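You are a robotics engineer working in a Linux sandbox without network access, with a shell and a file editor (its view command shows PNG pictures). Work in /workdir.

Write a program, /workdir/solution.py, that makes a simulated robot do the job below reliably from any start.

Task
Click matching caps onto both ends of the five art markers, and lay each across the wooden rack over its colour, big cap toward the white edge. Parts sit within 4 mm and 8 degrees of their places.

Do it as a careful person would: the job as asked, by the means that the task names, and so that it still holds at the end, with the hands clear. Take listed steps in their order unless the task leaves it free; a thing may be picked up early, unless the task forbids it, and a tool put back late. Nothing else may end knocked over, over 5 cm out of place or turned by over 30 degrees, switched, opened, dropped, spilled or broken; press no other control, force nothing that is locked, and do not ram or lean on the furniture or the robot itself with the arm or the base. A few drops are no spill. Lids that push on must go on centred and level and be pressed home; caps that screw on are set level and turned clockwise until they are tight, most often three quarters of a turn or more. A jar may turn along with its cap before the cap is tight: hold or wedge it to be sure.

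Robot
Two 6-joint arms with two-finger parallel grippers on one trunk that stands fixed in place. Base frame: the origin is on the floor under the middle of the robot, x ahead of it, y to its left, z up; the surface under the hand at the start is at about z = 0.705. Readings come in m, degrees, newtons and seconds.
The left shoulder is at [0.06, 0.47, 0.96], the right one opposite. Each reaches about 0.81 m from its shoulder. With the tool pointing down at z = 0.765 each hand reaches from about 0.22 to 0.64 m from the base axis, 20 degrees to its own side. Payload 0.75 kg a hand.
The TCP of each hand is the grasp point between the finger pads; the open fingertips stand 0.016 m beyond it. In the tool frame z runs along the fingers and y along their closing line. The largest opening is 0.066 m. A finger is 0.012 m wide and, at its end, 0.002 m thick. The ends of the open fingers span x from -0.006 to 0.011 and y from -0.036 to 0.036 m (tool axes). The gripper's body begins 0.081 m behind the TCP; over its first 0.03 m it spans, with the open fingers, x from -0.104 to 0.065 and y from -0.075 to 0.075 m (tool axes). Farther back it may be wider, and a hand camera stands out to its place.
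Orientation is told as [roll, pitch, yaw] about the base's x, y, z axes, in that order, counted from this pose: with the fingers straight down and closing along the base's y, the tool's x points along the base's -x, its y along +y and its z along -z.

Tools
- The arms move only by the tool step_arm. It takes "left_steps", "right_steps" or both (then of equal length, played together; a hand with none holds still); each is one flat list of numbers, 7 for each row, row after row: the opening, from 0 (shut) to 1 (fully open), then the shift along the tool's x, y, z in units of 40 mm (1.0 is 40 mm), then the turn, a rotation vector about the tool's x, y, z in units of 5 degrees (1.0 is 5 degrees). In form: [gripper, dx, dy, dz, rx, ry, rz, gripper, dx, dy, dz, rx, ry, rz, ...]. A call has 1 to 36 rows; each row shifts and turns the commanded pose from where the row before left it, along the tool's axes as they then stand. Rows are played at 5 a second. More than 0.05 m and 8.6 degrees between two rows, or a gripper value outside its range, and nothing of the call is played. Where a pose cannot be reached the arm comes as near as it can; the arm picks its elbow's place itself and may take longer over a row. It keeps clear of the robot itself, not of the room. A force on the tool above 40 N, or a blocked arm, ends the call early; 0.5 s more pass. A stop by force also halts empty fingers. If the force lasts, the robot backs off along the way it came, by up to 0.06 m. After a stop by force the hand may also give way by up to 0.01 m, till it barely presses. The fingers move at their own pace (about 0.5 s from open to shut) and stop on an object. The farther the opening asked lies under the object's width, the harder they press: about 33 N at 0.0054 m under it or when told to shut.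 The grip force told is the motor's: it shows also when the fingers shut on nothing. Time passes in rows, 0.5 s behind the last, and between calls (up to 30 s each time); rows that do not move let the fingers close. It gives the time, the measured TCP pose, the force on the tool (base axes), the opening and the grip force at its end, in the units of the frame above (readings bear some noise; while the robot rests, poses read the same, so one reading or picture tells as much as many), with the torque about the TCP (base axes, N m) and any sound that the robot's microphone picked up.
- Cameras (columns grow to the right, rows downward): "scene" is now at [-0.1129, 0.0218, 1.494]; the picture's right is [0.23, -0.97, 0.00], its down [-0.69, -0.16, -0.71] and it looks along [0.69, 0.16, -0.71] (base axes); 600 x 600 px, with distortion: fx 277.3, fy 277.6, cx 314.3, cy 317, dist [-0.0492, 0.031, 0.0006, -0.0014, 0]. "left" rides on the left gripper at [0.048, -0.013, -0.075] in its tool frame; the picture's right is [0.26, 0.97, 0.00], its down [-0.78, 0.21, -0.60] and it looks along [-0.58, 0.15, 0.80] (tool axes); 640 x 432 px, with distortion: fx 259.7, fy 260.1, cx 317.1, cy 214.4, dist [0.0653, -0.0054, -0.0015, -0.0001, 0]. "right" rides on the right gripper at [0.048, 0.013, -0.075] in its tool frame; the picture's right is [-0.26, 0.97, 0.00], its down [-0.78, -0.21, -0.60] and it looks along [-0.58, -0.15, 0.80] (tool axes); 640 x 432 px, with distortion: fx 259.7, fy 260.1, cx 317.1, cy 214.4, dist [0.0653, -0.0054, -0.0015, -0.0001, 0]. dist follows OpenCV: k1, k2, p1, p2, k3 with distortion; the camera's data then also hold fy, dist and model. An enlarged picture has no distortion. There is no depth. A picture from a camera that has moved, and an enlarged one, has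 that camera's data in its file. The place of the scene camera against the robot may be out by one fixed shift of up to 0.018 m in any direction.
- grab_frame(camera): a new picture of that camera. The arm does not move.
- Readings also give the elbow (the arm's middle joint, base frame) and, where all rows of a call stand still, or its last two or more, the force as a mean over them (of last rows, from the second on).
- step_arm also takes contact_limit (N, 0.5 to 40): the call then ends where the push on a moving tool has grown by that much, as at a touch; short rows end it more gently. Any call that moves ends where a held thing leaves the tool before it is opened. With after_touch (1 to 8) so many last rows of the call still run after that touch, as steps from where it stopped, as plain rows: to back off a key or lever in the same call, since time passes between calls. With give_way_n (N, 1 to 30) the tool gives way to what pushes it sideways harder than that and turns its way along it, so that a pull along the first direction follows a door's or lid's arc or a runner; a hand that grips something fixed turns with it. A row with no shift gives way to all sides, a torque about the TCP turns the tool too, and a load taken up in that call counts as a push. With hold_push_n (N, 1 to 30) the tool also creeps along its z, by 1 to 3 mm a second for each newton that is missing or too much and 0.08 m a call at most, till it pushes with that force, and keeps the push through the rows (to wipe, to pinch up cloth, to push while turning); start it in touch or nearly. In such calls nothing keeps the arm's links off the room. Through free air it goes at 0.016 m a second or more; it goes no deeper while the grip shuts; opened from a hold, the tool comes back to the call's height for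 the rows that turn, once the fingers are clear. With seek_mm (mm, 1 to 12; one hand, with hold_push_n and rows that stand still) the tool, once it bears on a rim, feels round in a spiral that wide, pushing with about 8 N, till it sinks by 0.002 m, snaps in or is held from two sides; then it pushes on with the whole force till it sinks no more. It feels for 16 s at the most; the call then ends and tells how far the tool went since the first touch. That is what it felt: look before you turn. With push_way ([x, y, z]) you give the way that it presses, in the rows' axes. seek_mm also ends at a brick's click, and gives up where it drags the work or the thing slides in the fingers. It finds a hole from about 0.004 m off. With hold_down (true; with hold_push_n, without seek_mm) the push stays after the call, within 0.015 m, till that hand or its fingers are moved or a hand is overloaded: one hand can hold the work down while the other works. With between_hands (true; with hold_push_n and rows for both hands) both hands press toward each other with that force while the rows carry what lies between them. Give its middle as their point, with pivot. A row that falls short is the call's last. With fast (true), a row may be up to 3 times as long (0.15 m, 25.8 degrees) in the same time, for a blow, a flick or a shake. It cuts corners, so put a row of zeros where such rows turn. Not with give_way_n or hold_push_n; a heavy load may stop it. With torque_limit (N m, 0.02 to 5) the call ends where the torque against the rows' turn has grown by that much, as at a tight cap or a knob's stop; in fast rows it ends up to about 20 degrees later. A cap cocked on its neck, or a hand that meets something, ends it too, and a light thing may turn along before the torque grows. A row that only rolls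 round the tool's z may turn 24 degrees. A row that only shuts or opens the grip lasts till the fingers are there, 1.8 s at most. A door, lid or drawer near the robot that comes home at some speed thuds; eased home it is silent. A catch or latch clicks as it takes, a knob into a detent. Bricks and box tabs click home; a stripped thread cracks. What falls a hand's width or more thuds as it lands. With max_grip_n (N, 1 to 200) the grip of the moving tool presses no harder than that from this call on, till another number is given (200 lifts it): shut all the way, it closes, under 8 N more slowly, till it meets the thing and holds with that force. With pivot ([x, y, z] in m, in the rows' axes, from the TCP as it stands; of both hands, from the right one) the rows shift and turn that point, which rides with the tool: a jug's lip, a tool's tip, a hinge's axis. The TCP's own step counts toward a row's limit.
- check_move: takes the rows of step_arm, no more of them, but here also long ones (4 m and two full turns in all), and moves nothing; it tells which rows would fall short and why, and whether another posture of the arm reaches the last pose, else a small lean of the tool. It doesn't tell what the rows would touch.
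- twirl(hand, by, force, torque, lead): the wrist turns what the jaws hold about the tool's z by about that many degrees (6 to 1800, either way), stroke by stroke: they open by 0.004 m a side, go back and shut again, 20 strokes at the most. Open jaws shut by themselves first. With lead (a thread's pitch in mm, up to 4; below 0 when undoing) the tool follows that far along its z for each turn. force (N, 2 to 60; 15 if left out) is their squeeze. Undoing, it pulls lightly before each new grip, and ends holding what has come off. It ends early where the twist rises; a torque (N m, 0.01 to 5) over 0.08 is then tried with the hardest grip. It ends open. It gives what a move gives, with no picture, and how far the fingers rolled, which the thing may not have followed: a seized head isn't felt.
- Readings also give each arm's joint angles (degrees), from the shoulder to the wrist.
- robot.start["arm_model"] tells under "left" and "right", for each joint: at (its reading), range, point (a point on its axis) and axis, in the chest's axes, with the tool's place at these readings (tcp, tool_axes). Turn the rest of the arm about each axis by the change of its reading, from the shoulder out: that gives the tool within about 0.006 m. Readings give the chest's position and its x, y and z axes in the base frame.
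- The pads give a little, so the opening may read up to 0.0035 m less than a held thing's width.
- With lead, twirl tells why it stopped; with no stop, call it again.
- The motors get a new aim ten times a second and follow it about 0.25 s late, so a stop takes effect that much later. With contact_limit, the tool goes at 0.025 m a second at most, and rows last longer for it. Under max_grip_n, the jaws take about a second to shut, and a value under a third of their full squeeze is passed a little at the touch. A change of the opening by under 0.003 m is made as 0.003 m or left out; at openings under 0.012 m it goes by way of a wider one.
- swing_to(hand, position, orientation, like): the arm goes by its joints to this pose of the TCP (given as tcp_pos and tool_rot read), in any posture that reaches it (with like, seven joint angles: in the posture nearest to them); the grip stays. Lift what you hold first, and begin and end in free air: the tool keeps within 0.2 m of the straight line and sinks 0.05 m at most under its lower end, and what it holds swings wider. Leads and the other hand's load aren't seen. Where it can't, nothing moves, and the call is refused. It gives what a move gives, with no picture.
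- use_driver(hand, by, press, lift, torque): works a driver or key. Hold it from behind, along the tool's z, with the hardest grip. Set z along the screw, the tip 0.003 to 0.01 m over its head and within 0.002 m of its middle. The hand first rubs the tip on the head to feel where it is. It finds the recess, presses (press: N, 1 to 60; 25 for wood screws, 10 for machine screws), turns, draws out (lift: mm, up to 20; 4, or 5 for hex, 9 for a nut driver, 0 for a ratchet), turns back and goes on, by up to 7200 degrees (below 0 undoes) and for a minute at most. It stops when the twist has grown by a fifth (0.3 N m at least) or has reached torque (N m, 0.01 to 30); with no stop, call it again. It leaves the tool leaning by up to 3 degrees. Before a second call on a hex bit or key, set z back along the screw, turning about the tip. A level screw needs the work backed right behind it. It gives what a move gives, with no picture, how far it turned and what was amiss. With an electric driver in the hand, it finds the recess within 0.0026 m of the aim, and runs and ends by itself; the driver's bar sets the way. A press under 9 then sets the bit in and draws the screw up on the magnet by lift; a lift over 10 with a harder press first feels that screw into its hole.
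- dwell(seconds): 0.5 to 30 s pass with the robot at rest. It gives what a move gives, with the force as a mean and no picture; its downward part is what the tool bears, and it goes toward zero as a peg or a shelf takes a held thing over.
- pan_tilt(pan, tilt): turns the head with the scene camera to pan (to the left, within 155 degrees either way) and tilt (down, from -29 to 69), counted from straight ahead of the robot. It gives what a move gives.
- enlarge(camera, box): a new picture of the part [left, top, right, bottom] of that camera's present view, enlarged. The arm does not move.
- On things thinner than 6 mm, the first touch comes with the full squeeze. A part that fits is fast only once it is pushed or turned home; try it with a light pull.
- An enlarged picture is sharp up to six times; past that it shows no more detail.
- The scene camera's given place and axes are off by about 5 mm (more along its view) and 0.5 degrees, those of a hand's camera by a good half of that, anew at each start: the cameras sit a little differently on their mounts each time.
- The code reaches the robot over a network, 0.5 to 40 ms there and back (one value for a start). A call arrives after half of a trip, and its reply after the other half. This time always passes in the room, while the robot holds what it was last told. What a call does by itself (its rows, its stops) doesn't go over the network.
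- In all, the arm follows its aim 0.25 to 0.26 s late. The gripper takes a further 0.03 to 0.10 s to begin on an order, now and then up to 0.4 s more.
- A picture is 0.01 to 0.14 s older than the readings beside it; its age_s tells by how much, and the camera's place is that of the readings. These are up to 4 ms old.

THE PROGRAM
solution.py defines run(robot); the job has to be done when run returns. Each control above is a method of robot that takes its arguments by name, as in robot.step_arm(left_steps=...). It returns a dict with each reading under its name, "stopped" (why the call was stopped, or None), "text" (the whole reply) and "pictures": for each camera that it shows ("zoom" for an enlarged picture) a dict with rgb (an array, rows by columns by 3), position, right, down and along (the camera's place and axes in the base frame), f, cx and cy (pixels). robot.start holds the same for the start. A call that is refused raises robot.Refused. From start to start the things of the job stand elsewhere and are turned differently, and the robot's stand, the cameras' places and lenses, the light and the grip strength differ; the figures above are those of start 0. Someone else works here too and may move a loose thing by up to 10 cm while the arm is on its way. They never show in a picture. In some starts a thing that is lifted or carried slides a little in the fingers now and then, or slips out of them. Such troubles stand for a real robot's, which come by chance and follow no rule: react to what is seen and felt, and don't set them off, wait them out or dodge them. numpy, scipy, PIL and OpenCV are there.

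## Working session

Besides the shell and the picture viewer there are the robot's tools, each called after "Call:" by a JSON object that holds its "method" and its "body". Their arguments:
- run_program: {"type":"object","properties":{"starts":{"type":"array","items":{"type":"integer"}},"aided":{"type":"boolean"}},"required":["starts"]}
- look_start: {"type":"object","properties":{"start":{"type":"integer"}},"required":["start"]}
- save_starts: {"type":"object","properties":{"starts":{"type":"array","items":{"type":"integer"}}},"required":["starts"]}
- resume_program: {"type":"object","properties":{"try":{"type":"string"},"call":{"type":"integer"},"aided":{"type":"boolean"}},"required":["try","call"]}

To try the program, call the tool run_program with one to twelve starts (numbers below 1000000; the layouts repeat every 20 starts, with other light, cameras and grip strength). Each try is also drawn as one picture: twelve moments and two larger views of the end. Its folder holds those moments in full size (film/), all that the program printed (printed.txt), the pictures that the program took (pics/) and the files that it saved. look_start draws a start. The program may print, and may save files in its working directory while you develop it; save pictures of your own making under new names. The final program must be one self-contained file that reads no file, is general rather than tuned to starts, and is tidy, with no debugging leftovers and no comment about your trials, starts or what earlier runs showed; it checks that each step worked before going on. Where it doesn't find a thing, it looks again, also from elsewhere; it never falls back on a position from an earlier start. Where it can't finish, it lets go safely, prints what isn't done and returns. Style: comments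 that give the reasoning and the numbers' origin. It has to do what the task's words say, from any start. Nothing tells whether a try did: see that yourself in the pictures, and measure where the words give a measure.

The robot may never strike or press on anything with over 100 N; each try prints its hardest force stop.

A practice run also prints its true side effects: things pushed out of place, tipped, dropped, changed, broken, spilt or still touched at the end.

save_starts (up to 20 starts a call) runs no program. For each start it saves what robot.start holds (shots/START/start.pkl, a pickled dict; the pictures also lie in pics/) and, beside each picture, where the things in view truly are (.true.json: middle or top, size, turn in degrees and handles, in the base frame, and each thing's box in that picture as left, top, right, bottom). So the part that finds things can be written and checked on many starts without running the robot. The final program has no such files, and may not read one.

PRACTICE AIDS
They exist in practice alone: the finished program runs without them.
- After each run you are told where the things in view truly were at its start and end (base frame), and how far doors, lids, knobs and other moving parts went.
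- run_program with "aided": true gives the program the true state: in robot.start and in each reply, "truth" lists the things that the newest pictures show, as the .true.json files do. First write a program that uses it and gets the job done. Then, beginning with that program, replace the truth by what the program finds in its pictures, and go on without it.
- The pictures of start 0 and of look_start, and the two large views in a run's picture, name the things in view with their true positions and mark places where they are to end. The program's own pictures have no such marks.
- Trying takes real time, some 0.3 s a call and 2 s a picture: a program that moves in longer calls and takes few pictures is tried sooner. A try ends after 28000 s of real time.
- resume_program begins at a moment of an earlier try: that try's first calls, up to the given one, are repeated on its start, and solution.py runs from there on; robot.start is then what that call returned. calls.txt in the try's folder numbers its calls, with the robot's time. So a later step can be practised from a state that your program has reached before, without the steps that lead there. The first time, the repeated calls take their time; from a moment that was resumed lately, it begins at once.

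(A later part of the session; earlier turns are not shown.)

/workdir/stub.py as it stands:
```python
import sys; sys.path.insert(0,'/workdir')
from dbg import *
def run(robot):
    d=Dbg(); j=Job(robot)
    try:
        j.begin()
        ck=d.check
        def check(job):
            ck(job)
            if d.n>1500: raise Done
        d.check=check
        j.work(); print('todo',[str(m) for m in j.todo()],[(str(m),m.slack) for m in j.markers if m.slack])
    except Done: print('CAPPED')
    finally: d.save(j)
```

```bash
cd /workdir && cp stub.py solution.py && cat dbg.py | head -120 && ls runs | tail -20
```

```text
import sol, pickle, cv2, numpy as np, os, time
from sol import *
np.set_printoptions(precision=2,suppress=True,linewidth=250)
class Dbg:
    def __init__(s,draw=True):
        s.out=open('out.txt','w'); s.log=[]; s.n=0; s.npic=0; s.draw=draw; os.makedirs('fits',exist_ok=True); sol.trace=s; sol.print=lambda *a:(s.p('PRINT',*a),print(*a))
    def p(s,*a): print(f'[{s.n}]',*a,file=s.out,flush=True)
    def __call__(s,kind,*a):
        if kind=='call':
            j,c=a; s.n+=1; r=j.reply
            s.log.append(dict(n=s.n,kind='call',r={k:v for k,v in r.items() if k not in('pictures','truth')},aim={x.side:x.aim.copy() for x in j.arms},q={x.side:x.q.copy() for x in j.arms}))
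            if r['stopped']: s.p('STOPPED',r['stopped'],extra(r))
            for k in r:
                if k=='heard': s.p('SOUND',r[k])
        elif kind=='picture':
            j,cam,pic,r=a; s.n+=1
            s.log.append(dict(n=s.n,kind='pic',cam=cam,pic={k:v for k,v in pic.items() if k!='rgb'},truth=r.get('truth'),hand={x.side:x.hand() for x in j.arms},eye={x.side:x.eye for x in j.arms},grip={x.side:x.grip for x in j.arms}))
        elif kind=='settle': s.p('settle',a[0].side,a[1],a[2][:3]/MM,a[2][3:]/DEG)
        elif kind=='observe':
            f,part,shapes,owners=a; sd=np.sqrt(np.diag(f.cov)); o=[]
            for k,sl in part.items():
                n=sl.stop-sl.start; u=np.r_[[MM]*3,[DEG]*3][:n]
                if isinstance(k,Arm): o.append(f'{k.side} {f.x[sl]/u} ')
                if n==5: o.append(f'<{k}> {f.x[sl]/u} '+' '.join(f'{sh[0].camera[0]}{h}/{t}' for sh,w,h,t in zip(shapes,owners,f.hits,f.tried) if w is k))
            s.p('obs',*o,'hits',f.hits.sum(),f.tried.sum())
        elif kind=='checkpoint': s.check(a[0]); s.p('misfit',np.array([a[0].misfit(m) for m in a[0].markers]))
        elif kind=='locate':
            j,t,sh,at=a
            if at is None: s.p('locate',t,'NONE')
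            else:
                mv=None if t.pose is None else between(t.pose,at)/UNITS
                s.p('locate' if (mv is None or len(sh)>1 or abs(mv).max()>4 or not t.seen) else 'same',t,np.round(sh,2),t.seen,at[:3,3]/MM,'moved',mv)
        elif kind=='fit':
            if s.draw and len(a[0])>1 and len(a[3].x)!=6: s.drawn=1; draw(f'fits/{s.n:03d}',*a)
        else: s.p(kind,*a)
    def check(s,job):
        r=job.robot; job.robot=None; pickle.dump(job,open(f'ck{s.n}.pkl','wb')); job.robot=r; s.p('CHECKPOINT')
    def resume(s,robot,run,n):
        j=pickle.load(open(f'/workdir/runs/{run}/ck{n}.pkl','rb')); j.robot=robot; s.n=n; return j
    def save(s,job): pickle.dump(dict(log=s.log,arms=job.arms,lying=job.lying(),head=job.head),open('log.pkl','wb'))
def draw(name,shapes,Ts,found,fit=None,sc=1.5):
    views=list({id(x[0]):x[0] for x in shapes}.values())
    for k,v in enumerate(views):
        im=cv2.resize(v.raw[...,::-1],None,fx=sc,fy=sc,interpolation=cv2.INTER_CUBIC).copy()
        for (vv,ed,col),T,f in zip(shapes,Ts,found):
            if vv is not v: continue
            X=apply(T,ed(inv(T)[:3,3])[:,:3])
            for p in v.pixel(X[X[:,2]>0.02]):
                if np.abs(p).max()<5000: cv2.circle(im,tuple(np.round((p+.5)*sc-.5).astype(int)),1,(255,255,0),-1)
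            for p in f[1]: cv2.circle(im,tuple(np.round((p+.5)*sc-.5).astype(int)),1,(0,0,255) if col!='red' else (0,255,255),-1)
        cv2.imwrite(name+('' if k==0 else f'_{k}')+'.jpg',im,[1,90])
def true_things(truth):
    tr={t['name']:t for t in truth}; out=[]
    def ly(t,yaw,z): return pose(rot([0,0,yaw*DEG]),[*t['centre'][:2],z])
    for c in HUE:
        t=tr.get(f'{c} art marker')
        if t: out.append(Thing('marker',c,ly(t,t['yaw']-5+180,.7215)@shift(-0.0175)))
        for k in('big','small'):
            t=tr.get(f'{k} {c} art marker cap')
            if t: out.append(Thing(k,c,ly(t,t['yaw']+(180 if k=='small' else 0),MAT+(.008 if k=='big' else .007))))
    t=tr['wooden marker rack']; out.append(Thing('rack',None,ly(t,t['yaw'],.724)@shift(-.007)))
    return out

import json
def load_pic(f):
    p=json.load(open(f[:-4]+'.json')); p['rgb']=cv2.imread(f)[...,::-1].copy(); return p

def rel(j,kind=None):
    L,R=j.arms; kind=R.holds.kind; M=L.hand()@L.grip@turn(z=(kind=='small')*np.pi); C=R.hand()@R.grip@shift(HALF[kind]*MM)@turn(z=np.pi)
    p=apply(inv(M),C[:3,3]); a=M[:3,:3].T@C[:3,0]; B=R.hand()[:3,:3].T@M[:3,:3]
    return f'x {p[0]/MM:.1f} lat {(B@[0,p[1],p[2]])[1:]/MM} ang {(B@[0,a[1],a[2]])[1:]/DEG} gL {L.grip[:3,3]/MM} gR {R.grip[:3,3]/MM} pitch {L.grip[2,0]/DEG:.1f} {R.grip[2,0]/DEG:.1f}'
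def extra(r): return [l for l in r['text'].split('\n') if not l.startswith(('left','right','chest','head','clock'))]

import glob
class Replay:
    """Feeds the logged replies of a run up to call N, then goes on with the live robot (if any)."""
    def __init__(s,robot,run,n0,N):
        s.live,s.n,s.N=robot,n0,N
        s.log={e['n']:e for e in pickle.load(open(f'/workdir/runs/{run}/log.pkl','rb'))['log']}
        pn=[n for n,e in s.log.items() if e['kind']=='pic']
        F=[f for f in sorted(glob.glob(f'/workdir/runs/{run}/pics/*.png'),key=lambda f:int(f.split('/')[-1].split('_')[0])) if not f.split('/')[-1].startswith('000')]
        s.files=dict(zip(pn,F[len(F)-len(pn):])); s.Refused=robot.Refused if robot else KeyError
    def __getattr__(s,name):
        def f(**k):
            s.n+=1
            if s.n>s.N:
                if s.live is None: raise StopIteration
                return getattr(s.live,name)(**k)
            e=s.log[s.n]
            assert (e['kind']=='pic')==(name in('enlarge','grab_frame')),(s.n,name)
            if e['kind']=='call': return e['r']
            return {'pictures':{'x':{**e['pic'],'rgb':cv2.imread(s.files[s.n])[...,::-1].copy()}},'truth':e['truth']}
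        return f
def replay(d,robot,run,N):
    n0=max(n for n in (int(f.split('/ck')[-1][:-4]) for f in glob.glob(f'/workdir/runs/{run}/ck*.pkl')) if n<=N)
    return d.resume(Replay(robot,run,n0,N),run,n0)
class Done(Exception): pass
039_start404
039_start405
039_start406
039_start407
039_start408
039_start409
040_start401
040_start409
042_start401
042_start405
042_start409
042_start510
042_start511
042_start513
042_start514
042_start516
043_start401
043_start510
043_start514
043_start516
```

```bash
cd /workdir && sed -n 1,420p sol.py
```

```text
"""Click both caps onto each of five art markers, and lay the markers across the rack over their colours.

The left hand holds a marker by its barrel, the right hand brings its caps, and the two push them home in the air.
A cap that slides in the fingers before it clicks is pressed home with the marker standing upright on the mat.

The hands lie millimetres and degrees from where they are read, while a cap has only a millimetre or so of play on
its nib. So every close step is measured: outlines of the parts are fitted to the edges in pictures, and each fit also
refines a model of the arm's errors. After each marker, and after anything that goes wrong, the table is surveyed
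and the work goes on from what is there.

Poses are 4 x 4 matrices in metres, in the base frame as the head camera sees it. Sizes of parts are in millimetres.
A marker's x axis points to its big end, a cap's out of its mouth, and the rack's to its white edge.
"""
from contextlib import suppress
from itertools import product

import cv2
import numpy as np
from scipy.linalg import block_diag
from scipy.ndimage import gaussian_filter1d
from scipy.spatial.transform import Rotation

MM, DEG = 1e-3, np.pi / 180
UNITS = np.repeat([MM, DEG], 3)
UP = np.array([0.0, 0.0, 1.0])
SIDES = ('left', 'right')

# The markers and caps, as measured in pictures of them. Hues are in degrees, with the picture's greys made neutral.
HUE = {'red': 2, 'yellow': 45, 'green': 138, 'blue': 222, 'purple': 274}
RADIUS = {'marker': 7.5, 'big': 7.93, 'small': 6.7}
HALF = {'marker': 45.5, 'big': 17.7, 'small': 14.5}  # half the length of the barrel and of each cap
END = {'big': 1, 'small': -1}
NIB = {'big': 30, 'small': 25}  # how far each nib stands out of the barrel
GUIDE = {'big': 11, 'small': 8}  # from this gap on, the straight part of the nib's holder guides the cap
OVERRUN = -20  # the fingers slide less far along the parts: at such a gap, the cap has passed beside the barrel
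# Outlines are pieces (x0, radius at x0, x1, radius at x1, paint). The paints are the part's own colour, white, grey,
# the gripper's black, and the own colour at a cap's open end.
PAINT = {'c': 0, 'w': 1, 'g': 2, 'k': 3, 'e': 4}
BARREL = [(-45.5, 7.5, -43.1, 7.5, 'w'), (-43.1, 7.4, -31.4, 7.4, 'c'), (-31.4, 7.5, 31.4, 7.5, 'w'),
          (31.4, 7.4, 43.1, 7.4, 'c'), (43.1, 7.5, 45.5, 7.5, 'w')]
BARE = {'big': [(45.5, 6, 58.5, 6, 'g'), (58.5, 6, 66.5, 3.9, 'g'), (66.5, 2.8, 71, 2.8, 'c'), (71, 2.8, 75.5, 1.2, 'c')],
        'small': [(-70.3, 1, -64.5, 1.3, 'c'), (-64.5, 1.9, -55.5, 5, 'g'), (-55.5, 5, -45.5, 5, 'g')]}

# The rack, measured likewise. Its origin is in the middle of its colour patches, and its slots lie along y.
WOOD_HUE = 27
SLOT = {'red': 64, 'yellow': 32, 'green': 0, 'blue': -32, 'purple': -64}
PATCH_X, PATCH_Y, RAIL_X, TOOTH_Z = 22, 12, 24.5, 13  # half a patch; the notched rails' inner faces and their height
STRIP_IN, STRIP_OUT, STRIP_Y = 33.2, 52.8, 82  # the white edge
SEATED = 13.8  # height of a marker's axis in its notches
CENTRED = -1.0  # the big cap is the longer one: this lies between centring the barrel and centring the whole marker
TABLE, MAT = 0.705, 0.714  # heights of the table, as the task gives it, and of the 9 mm mat that the parts lie on
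REST = {**RADIUS, 'rack': 10}  # height of each thing's origin over the mat

# The gripper, from the robot's description. BODY outlines its body, its camera and the wrist, in the tool frame.
DOWN = np.diag([-1.0, 1, -1, 1])  # the tool at no roll, pitch or yaw
PAD_X, TIP_Z, FULL_OPEN = 2.5, 16, 66  # the middle of the fingers' ends; their largest opening
TIP = np.array([PAD_X, 0, TIP_Z]) * MM
BODY = MM * np.array([[x, s * y, z] for s in (1, 0.5, 0, -0.5, -1) for x, y, z in (
    (65, 35, -68), (25, 80, -81), (-25, 80, -81), (-62, 30, -95),
    (-115, 30, -95), (-115, 30, -120), (53, 37, -170), (-53, 37, -170))])
TRUNK, TRUNK_GAP = np.array([0.15, 0.822]), 42 * MM  # x and z of the trunk's front edge, and how far the robot keeps off it

# How far a fit may take a thing from where it is believed to be: one standard deviation of each shift and turn.
IN_HAND = np.array([3 * MM, 0.4 * MM, 2 * MM, 3 * DEG, 0.7 * DEG])  # it slides and pivots along the pads, but not across them
ON_MAT = np.array([1, 1, 0.1, 0.01, 0.1, 1.5]) * UNITS  # the mat gives height and tilt
RACK_PLAY = np.array([1, 1, 1.5, 2, 1, 1]) * UNITS  # the rack may stand with one edge off the mat
ADRIFT = np.array([4, 4, 6, 0.01, 4, 3]) * UNITS  # what has fallen or been moved may lie on something else
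SEARCH = np.array([6, 6, 0, 0, 0, 10]) * UNITS  # a guess from the plan of the table

# Shares of a thing's outline that a fit must find: to end the search at once, to count as seen at all, and in a wrist
# view, where the fingers cover part of it. Shadows and print hide some edges of any thing, and most of the rack's.
GOOD = {'rack': 0.6, 'marker': 0.7, 'big': 0.75, 'small': 0.75}
ENOUGH = {'rack': 0.35, 'marker': 0.5, 'big': 0.55, 'small': 0.55}
CLOSE = {'rack': 0.25, 'marker': 0.55, 'big': 0.55, 'small': 0.55}

FAST = 25 * MM  # a row of travel: half of what is allowed, as the soft arms trail their aim
CLEAR = 0.772  # travel height of the lowest point of a hand: 25 mm over the markers on the rack
RELEASE = 27  # opening for letting go: it frees a barrel by 6 mm a side and fits between its neighbours on the rack
FORCES = np.r_[3:15:3, 15:32:1.5]  # newtons, step by step: push fits take up to about 25, and at 40 the robot stops
HARD = 25  # strain (see Job.strain) of a pose that isn't worth trying
HANDOVER = 1.2  # strain counted for carrying a marker by a cap, which holds it less well than its barrel does
ROUNDS = 12  # fresh starts that one marker may take, the detours of laying it down and taking it anew included


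class Trouble(Exception):
    """A step didn't work out."""


def trace(*a, **k):
    pass


# ---------------------------------------------------------------- geometry

def rot(v):
    return cv2.Rodrigues(np.asarray(v, float))[0]


def rotvec(R):
    return Rotation.from_matrix(R).as_rotvec()


def pose(R=np.eye(3), p=(0, 0, 0)):
    T = np.eye(4)
    T[:3, :3], T[:3, 3] = R, p
    return T


def shift(x=0.0, y=0.0, z=0.0):
    return pose(p=(x, y, z))


def turn(x=0.0, y=0.0, z=0.0):
    return pose(rot([x, y, z]))


def heading(T):
    """The turn about the vertical that points x where a pose's x points."""
    return turn(z=np.arctan2(T[1, 0], T[0, 0]))


def inv(T):
    return pose(T[:3, :3].T, -T[:3, :3].T @ T[:3, 3])


def twist(x):
    """The pose of a shift and a rotation vector."""
    return pose(rot(x[3:6]), x[:3])


def nudged(grip, d):
    """A grip after the thing has shifted by d[:3] and pivoted by d[3:] about the place where the pads press on it."""
    pads = shift(PAD_X * MM, 0, 10 * MM)
    return pads @ twist([d[0], d[1], d[2], 0, d[3], d[4]]) @ inv(pads) @ grip


def between(A, B):
    """The shift and rotation vector that lead from A to B, in A's axes."""
    D = inv(A) @ B
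    return np.r_[D[:3, 3], rotvec(D[:3, :3])]


def apply(T, X):
    return X @ T[:3, :3].T + T[:3, 3]


def norm(v):
    return np.linalg.norm(v, axis=-1)


def unit(v):
    return v / (norm(v)[..., None] + 1e-12)


def square(M):
    """The rotation nearest to a matrix of rounded readings."""
    u, _, vt = np.linalg.svd(M)
    return u @ vt


def first(option):
    return option[0]


def jacobian(f, x):
    y = f(x)
    return np.array([(f(x + 1e-6 * e) - y) / 1e-6 for e in np.eye(len(x))]).T


# ---------------------------------------------------------------- pictures

class View:
    """A picture without distortion, as maps of brightness, colourfulness and hue."""
    def __init__(self, picture, camera):
        self.camera = camera
        rgb, self.f = picture['rgb'], picture['f']
        self.centre = np.array([picture['cx'], picture['cy']])
        if 'dist' in picture:
            lens = np.array([[self.f, 0, self.centre[0]], [0, picture['fy'], self.centre[1]], [0, 0, 1]])
            ideal = lens.copy()
            ideal[1, 1] = self.f
            maps = cv2.initUndistortRectifyMap(lens, np.array(picture['dist']), None, ideal, rgb.shape[1::-1], cv2.CV_32FC1)
            rgb = cv2.remap(rgb, *maps, cv2.INTER_CUBIC)
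        self.raw = rgb  # dev
        self.pose = pose(square(np.c_[picture['right'], picture['down'], picture['along']]), picture['position'])
        self.size = np.array(rgb.shape[1::-1])
        # Light and colour cast differ, so all is measured against the picture's greys: mostly the mat, which becomes 1.
        image = rgb.astype(np.float32)
        top = image.max(2)
        grey = image[(top > 45) & (top < 240) & (top - image.min(2) < 0.3 * top)]
        image = cv2.GaussianBlur(image / np.median(grey, 0), (0, 0), 0.7)
        self.luma = image.mean(2)
        self.chroma = image.max(2) - image.min(2)
        self.hue = cv2.cvtColor(image, cv2.COLOR_RGB2HSV)[..., 0]
        self.maps = {}

    def colour(self, name):
        """How strongly each pixel shows a colour. Red, wood and yellow lie close together and get narrower bands."""
        if name not in self.maps:
            off = np.abs((self.hue - HUE.get(name, WOOD_HUE) + 180) % 360 - 180)
            limit = 19 if name in ('red', 'yellow', 'wood') else 30
            self.maps[name] = self.chroma * np.clip((limit - off) / 8, 0, 1)
        return self.maps[name]

    def pixel(self, X):
        return X[..., :2] / X[..., 2:] * self.f + self.centre

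    def inside(self, uv, margin=3):
        return ((uv > margin) & (uv < self.size - 1 - margin)).all(-1)


def sample(image, uv):
    uv = uv.astype(np.float32)
    return cv2.remap(image, uv[..., 0], uv[..., 1], cv2.INTER_LINEAR, borderMode=cv2.BORDER_REPLICATE)


def edge_rows(points, tangent, inward, paint):
    """Edge points as rows of: place, direction of the edge, direction into the paint, paint."""
    return np.c_[points * MM, np.broadcast_to(tangent, points.shape), np.broadcast_to(inward, points.shape),
                 np.full(len(points), PAINT[paint])]


def line(a, b, inward, paint, step):
    a, b = np.array(a, float), np.array(b, float)
    at = np.linspace(0, 1, int(norm(b - a) / step) + 2)[1:-1, None]
    return edge_rows(a + (b - a) * at, unit(b - a), inward, paint)


def lathe_edges(profile, eye, step=1.5):
    """The edges that an eye sees of a part turned about x: its two sides, and the rims of its coloured pieces."""
    eye = eye / MM
    facing, rows = np.arctan2(eye[2], eye[1]), [np.zeros((0, 10))]
    for i, (x0, r0, x1, r1, paint) in enumerate(profile):
        slope = (r1 - r0) / (x1 - x0)
        # The sides are where the sight lines graze the piece; seen nearly end on, it has none.
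        cos = (r0 + slope * (eye[0] - x0)) / np.hypot(eye[1], eye[2])
        if abs(cos) > 0.95:
            continue
        half = np.arccos(cos)
        for a in (facing + half, facing - half):
            out = np.array([0, np.cos(a), np.sin(a)])
            rows.append(line([x0, 0, 0] + r0 * out, [x1, 0, 0] + r1 * out, -out, paint, step * (2 if paint == 'w' else 1)))
        if paint != 'c' or r0 < 5:
            continue
        for x, r, inward, last in ((x0, r0, 1, i == 0), (x1, r1, -1, i == len(profile) - 1)):
            # The thin white ring between a band and a cap blurs the rims on both its sides.
            beyond = i - 2 * inward
            if 0 <= beyond < len(profile) and profile[beyond][4] == 'c' and abs(profile[beyond][1 + inward] - x) < 3:
                continue
            # Of an end that faces the eye, the far half of the rim stands out; of any other rim, the near half.
            if last and (eye[0] - x) * inward < 0:
                a = facing + np.arange(half + 0.2, 2 * np.pi - half - 0.19, step / r)
            else:
                a = facing + np.arange(0.25 - half, half - 0.24, step / r)
            rows.append(edge_rows(np.c_[x + 0 * a, r * np.cos(a), r * np.sin(a)], np.c_[0 * a, -np.sin(a), np.cos(a)],
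                                  [inward, 0, 0], 'c'))
    return np.vstack(rows)


def patch_edges(colour, eye):
    """The outline of one colour patch, less what the rails hide."""
    eye, y, rows = eye / MM, SLOT[colour], []
    for s in (1, -1):
        rim = np.vstack([line([-PATCH_X, y + s * PATCH_Y, 0], [PATCH_X, y + s * PATCH_Y, 0], [0, -s, 0], 'c', 2),
                         line([s * PATCH_X, y - PATCH_Y, 0], [s * PATCH_X, y + PATCH_Y, 0], [-s, 0, 0], 'c', 2)])
        x = rim[:, 0] / MM
        rows.append(rim[np.abs(x + (eye[0] - x) * TOOTH_Z / eye[2]) < RAIL_X - 1])
    return np.vstack(rows)


def strip_edges(eye):
    """The outline of the white edge. Its inner side is hidden from behind the rail."""
    rows = [line([STRIP_OUT, -STRIP_Y, 0], [STRIP_OUT, STRIP_Y, 0], [-1, 0, 0], 'w', 1)]
    rows += [line([STRIP_OUT - 10, s * STRIP_Y, 0], [STRIP_OUT, s * STRIP_Y, 0], [0, -s, 0], 'w', 1) for s in (1, -1)]
    if eye[0] > STRIP_IN * MM:
        rows.append(line([STRIP_IN, -STRIP_Y, 0], [STRIP_IN, STRIP_Y, 0], [1, 0, 0], 'w', 1))
    return np.vstack(rows)


def flanks(colour, eye):
    """The long sides of the caps of a marker in its slot, which don't depend on how far along it lies."""
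    middle = slot(colour)[:3, 3]
    small, big = RADIUS['small'], RADIUS['big']
    rows = lathe_edges([(-69, small, -49, small, 'c'), (51, big, 77, big, 'c')], eye - middle)
    rows[:, :3] += middle
    return rows[rows[:, 3] > 0.9]


def unhidden(rows, eye, filled):
    """Those of the rack's edge points that the markers in these slots don't hide."""
    for colour in filled:
        P = rows[:, 1:3] / MM
        ray, to_axis = unit(eye[1:] / MM - P), [SLOT[colour], SEATED] - P
        rows = rows[np.abs(ray[:, 0] * to_axis[:, 1] - ray[:, 1] * to_axis[:, 0]) > RADIUS['marker'] + 2]
    return rows


def finger_edges(width):
    """The edges of the two fingertips that the wrist camera sees, in the tool frame, as measured in its pictures."""
    rows = []
    for s in (1, -1):
        def at(x, y, z):
            return [x, s * (width / 2 + y), z]
        rows += [line(at(7.45, 0, 16), at(-2.45, 0, 16), [0, s, 0], 'k', 1.2),
                 line(at(-2.45, 0, 16), at(-9.1, 1.8, -4), [0, s, 0], 'k', 1.5),
                 line(at(7.45, 1.95, 16), at(11.7, 10.4, -4), [-1, -s / 2, 0], 'k', 1.5)]
    return np.vstack(rows)


def find_edges(view, T, rows, colour, reach):
    """Look for each edge point of a thing at T in the camera, across the edge and up to reach pixels away.
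    Gives the points found, their pixels, normals and weights, and the number of points that could have been found."""
    X = apply(T, rows[:, :3])
    keep = X[:, 2] > 0.02
    keep[keep] = view.inside(view.pixel(X[keep]))
    rows, X = rows[keep], X[keep]
    p = view.pixel(X)
    if not len(rows):
        return X, p, p, np.zeros(0), 0
    t, inward = (unit(view.pixel(X + rows[:, i:i + 3] @ T[:3, :3].T * 1e-4) - p) for i in (3, 6))
    n = np.c_[-t[:, 1], t[:, 0]]
    n *= np.sign(np.sum(n * inward, 1))[:, None]
    d = np.arange(-reach - 4, reach + 4.01, 0.5)
    uv = p[:, None] + d[:, None] * n[:, None]
    luma, chroma, tint = (sum(sample(image, uv + k * t[:, None]) for k in (-1, 0, 1)) / 3
                          for image in (view.luma, view.chroma, view.colour(colour) if colour else view.chroma))
    # The edge is the steepest rise into the paint, near ones preferred; a parabola gives the fraction of a pixel.
    paint = rows[:, 9].astype(int)
    level = np.choose(paint[:, None], [tint, luma, -luma, -luma, tint])
    slope = gaussian_filter1d(level, 1.5, axis=1, order=1)
    peak = (slope >= np.roll(slope, 1, 1)) & (slope > np.roll(slope, -1, 1)) & (np.abs(d) <= reach)
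    i = np.clip(np.argmax(slope * peak * np.exp(-0.5 * (d / reach) ** 2), 1), 7, len(d) - 8)

    def at(values, k):
        return values[np.arange(len(i)), i + k]
    a, b, c = at(slope, -1), at(slope, 0), at(slope, 1)
    found = p + (d[i] + 0.25 * (a - c) / np.minimum(a - 2 * b + c, -1e-6))[:, None] * n
    # An edge counts if the right paint lies inside it, and outside it neither that paint nor the black gripper,
    # whose own outline would be taken for the thing's. The gripper is under a third as bright as the mat.
    lit = at(luma, -7) + at(chroma, -7) > 0.33
    plain = lit & (at(luma, 7) > 0.28) & (at(tint, 5) < 0.3)
    keep = at(peak, 0) & (at(level, 5) - at(level, -5) > 0.15) & view.inside(found)
    tinted = at(tint, -6) < 0.5 * at(tint, 6)
    # A finger's face may catch the light, but stays darker than the mat and than what lies behind it.
    dark = at(luma, 5) < 0.7 * np.minimum(at(luma, -5), 1)
    keep &= np.choose(paint, [lit & tinted, plain, plain & (at(tint, -5) < 0.3), dark, tinted])
    tried = len(rows) if view.camera == 'scene' else np.sum(keep | lit | (paint == PAINT['k']))
    # White and grey edges shift with shading and shadows, so they weigh less than coloured ones.
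    return rows[keep, :3], found[keep], n[keep], np.array([1, 0.6, 0.3, 1, 1])[paint[keep]], tried


class Fit:
    """Fit outlines to pictures, looking for their edges within ever fewer pixels (reaches).
    shapes: (view, edges(eye), colour); place(x): each shape's pose in its camera; prior: deviations or covariance of x.
    Gives x with its covariance, and for each shape how many edge points were tried and how many of them hit."""

    def __init__(self, shapes, place, prior, reaches, x=None):
        prior = np.asarray(prior, float)
        stiff = np.diag(prior ** -2) if prior.ndim == 1 else np.linalg.inv(prior)
        x = np.zeros(len(prior)) if x is None else np.array(x, float)
        for reach in reaches:
            found = [find_edges(view, T, edges(inv(T)[:3, 3]), colour, reach)
                     for (view, edges, colour), T in zip(shapes, place(x))]

            def misses(x):
                return np.concatenate([np.sum((shape[0].pixel(apply(T, f[0])) - f[1]) * f[2], 1)
                                       for shape, T, f in zip(shapes, place(x), found)])
            trust, miss, J = np.concatenate([f[3] for f in found]), misses(x), jacobian(misses, x)
            step = np.zeros(len(x))
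            # Gauss-Newton with Geman-McClure weights, narrowed step by step, so that wrong edges drop out.
            for scale in np.geomspace(max(reach / 2, 1), max(reach / 8, 0.6), 6):
                w = trust / (1 + ((miss + J @ step) / scale) ** 2) ** 2 / (1.2 * scale) ** 2
                H = J.T @ (J * w[:, None]) + stiff
                step = -np.linalg.solve(H, J.T @ (w * miss) + stiff @ x)
            x = x + step
        close = np.split(np.abs(misses(x)) < max(1.0, reach / 3), np.cumsum([len(f[0]) for f in found])[:-1])
        self.x, self.cov = x, np.linalg.inv(H)
        self.hits, self.tried = np.array([c.sum() for c in close]), np.array([f[4] for f in found])
        trace('fit', shapes, place(x), found, self)


class Thing:
    """The rack, a marker or a cap, with what is known of it."""
    def __init__(self, kind, colour, at=None):
        self.kind, self.colour, self.pose = kind, colour, at
        self.has = set()  # the caps on a marker, or the colours on the rack
        self.slack = set()  # those of the caps that are on but haven't clicked
        self.seen, self.mouth_seen = False, False
        self.missed = None  # where a wrist camera last looked for it in vain
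        self.rounds = self.shelved = self.squeezed = 0  # tries so far
        self.play = RACK_PLAY if kind == 'rack' else ON_MAT

    def __str__(self):
        return {'rack': 'rack', 'marker': f'{self.colour} marker'}.get(self.kind, f'{self.kind} {self.colour} cap')

    def profile(self):
        if self.kind != 'marker':
            return [(-HALF[self.kind], RADIUS[self.kind], HALF[self.kind], RADIUS[self.kind], 'c')]
        ends = dict(BARE)
        for kind in self.has:
            x = END[kind] * (HALF['marker'] + HALF[kind])
            ends[kind] = [(x - HALF[kind], RADIUS[kind], x + HALF[kind], RADIUS[kind], 'c')]
        return ends['small'] + BARREL + ends['big']

    def axis(self, count=5):
        """Points along the thing's length, in its own frame."""
        if self.kind == 'rack':
            return np.linspace([0, -76 * MM, 0], [0, 76 * MM, 0], count)
        return np.linspace([self.profile()[0][0] * MM, 0, 0], [self.profile()[-1][2] * MM, 0, 0], count)

    def spots(self):
        """Places (mm) seen from above, each with a paint that it shows (+1) or doesn't (-1)."""
        if self.kind == 'rack':
            return ([(x, y, c, 1) for c, y in SLOT.items() if c not in self.has for x in (-10, 0, 10)]
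                    + [(47, y, 'white', 1) for y in (-48, -16, 16, 48)]
                    + [(x, y, 'wood', 1) for x in (-33, 33) for y in (-48, -16, 16, 48)])
        c, half, r = self.colour, HALF[self.kind], RADIUS[self.kind]
        if self.kind == 'marker':
            bands = [-37, 37] + [60 * END[kind] for kind in self.has]
            return ([(x, y, c, sign) for x in bands for y, sign in ((-13, -1), (-4, 1), (0, 1), (4, 1), (13, -1))]
```

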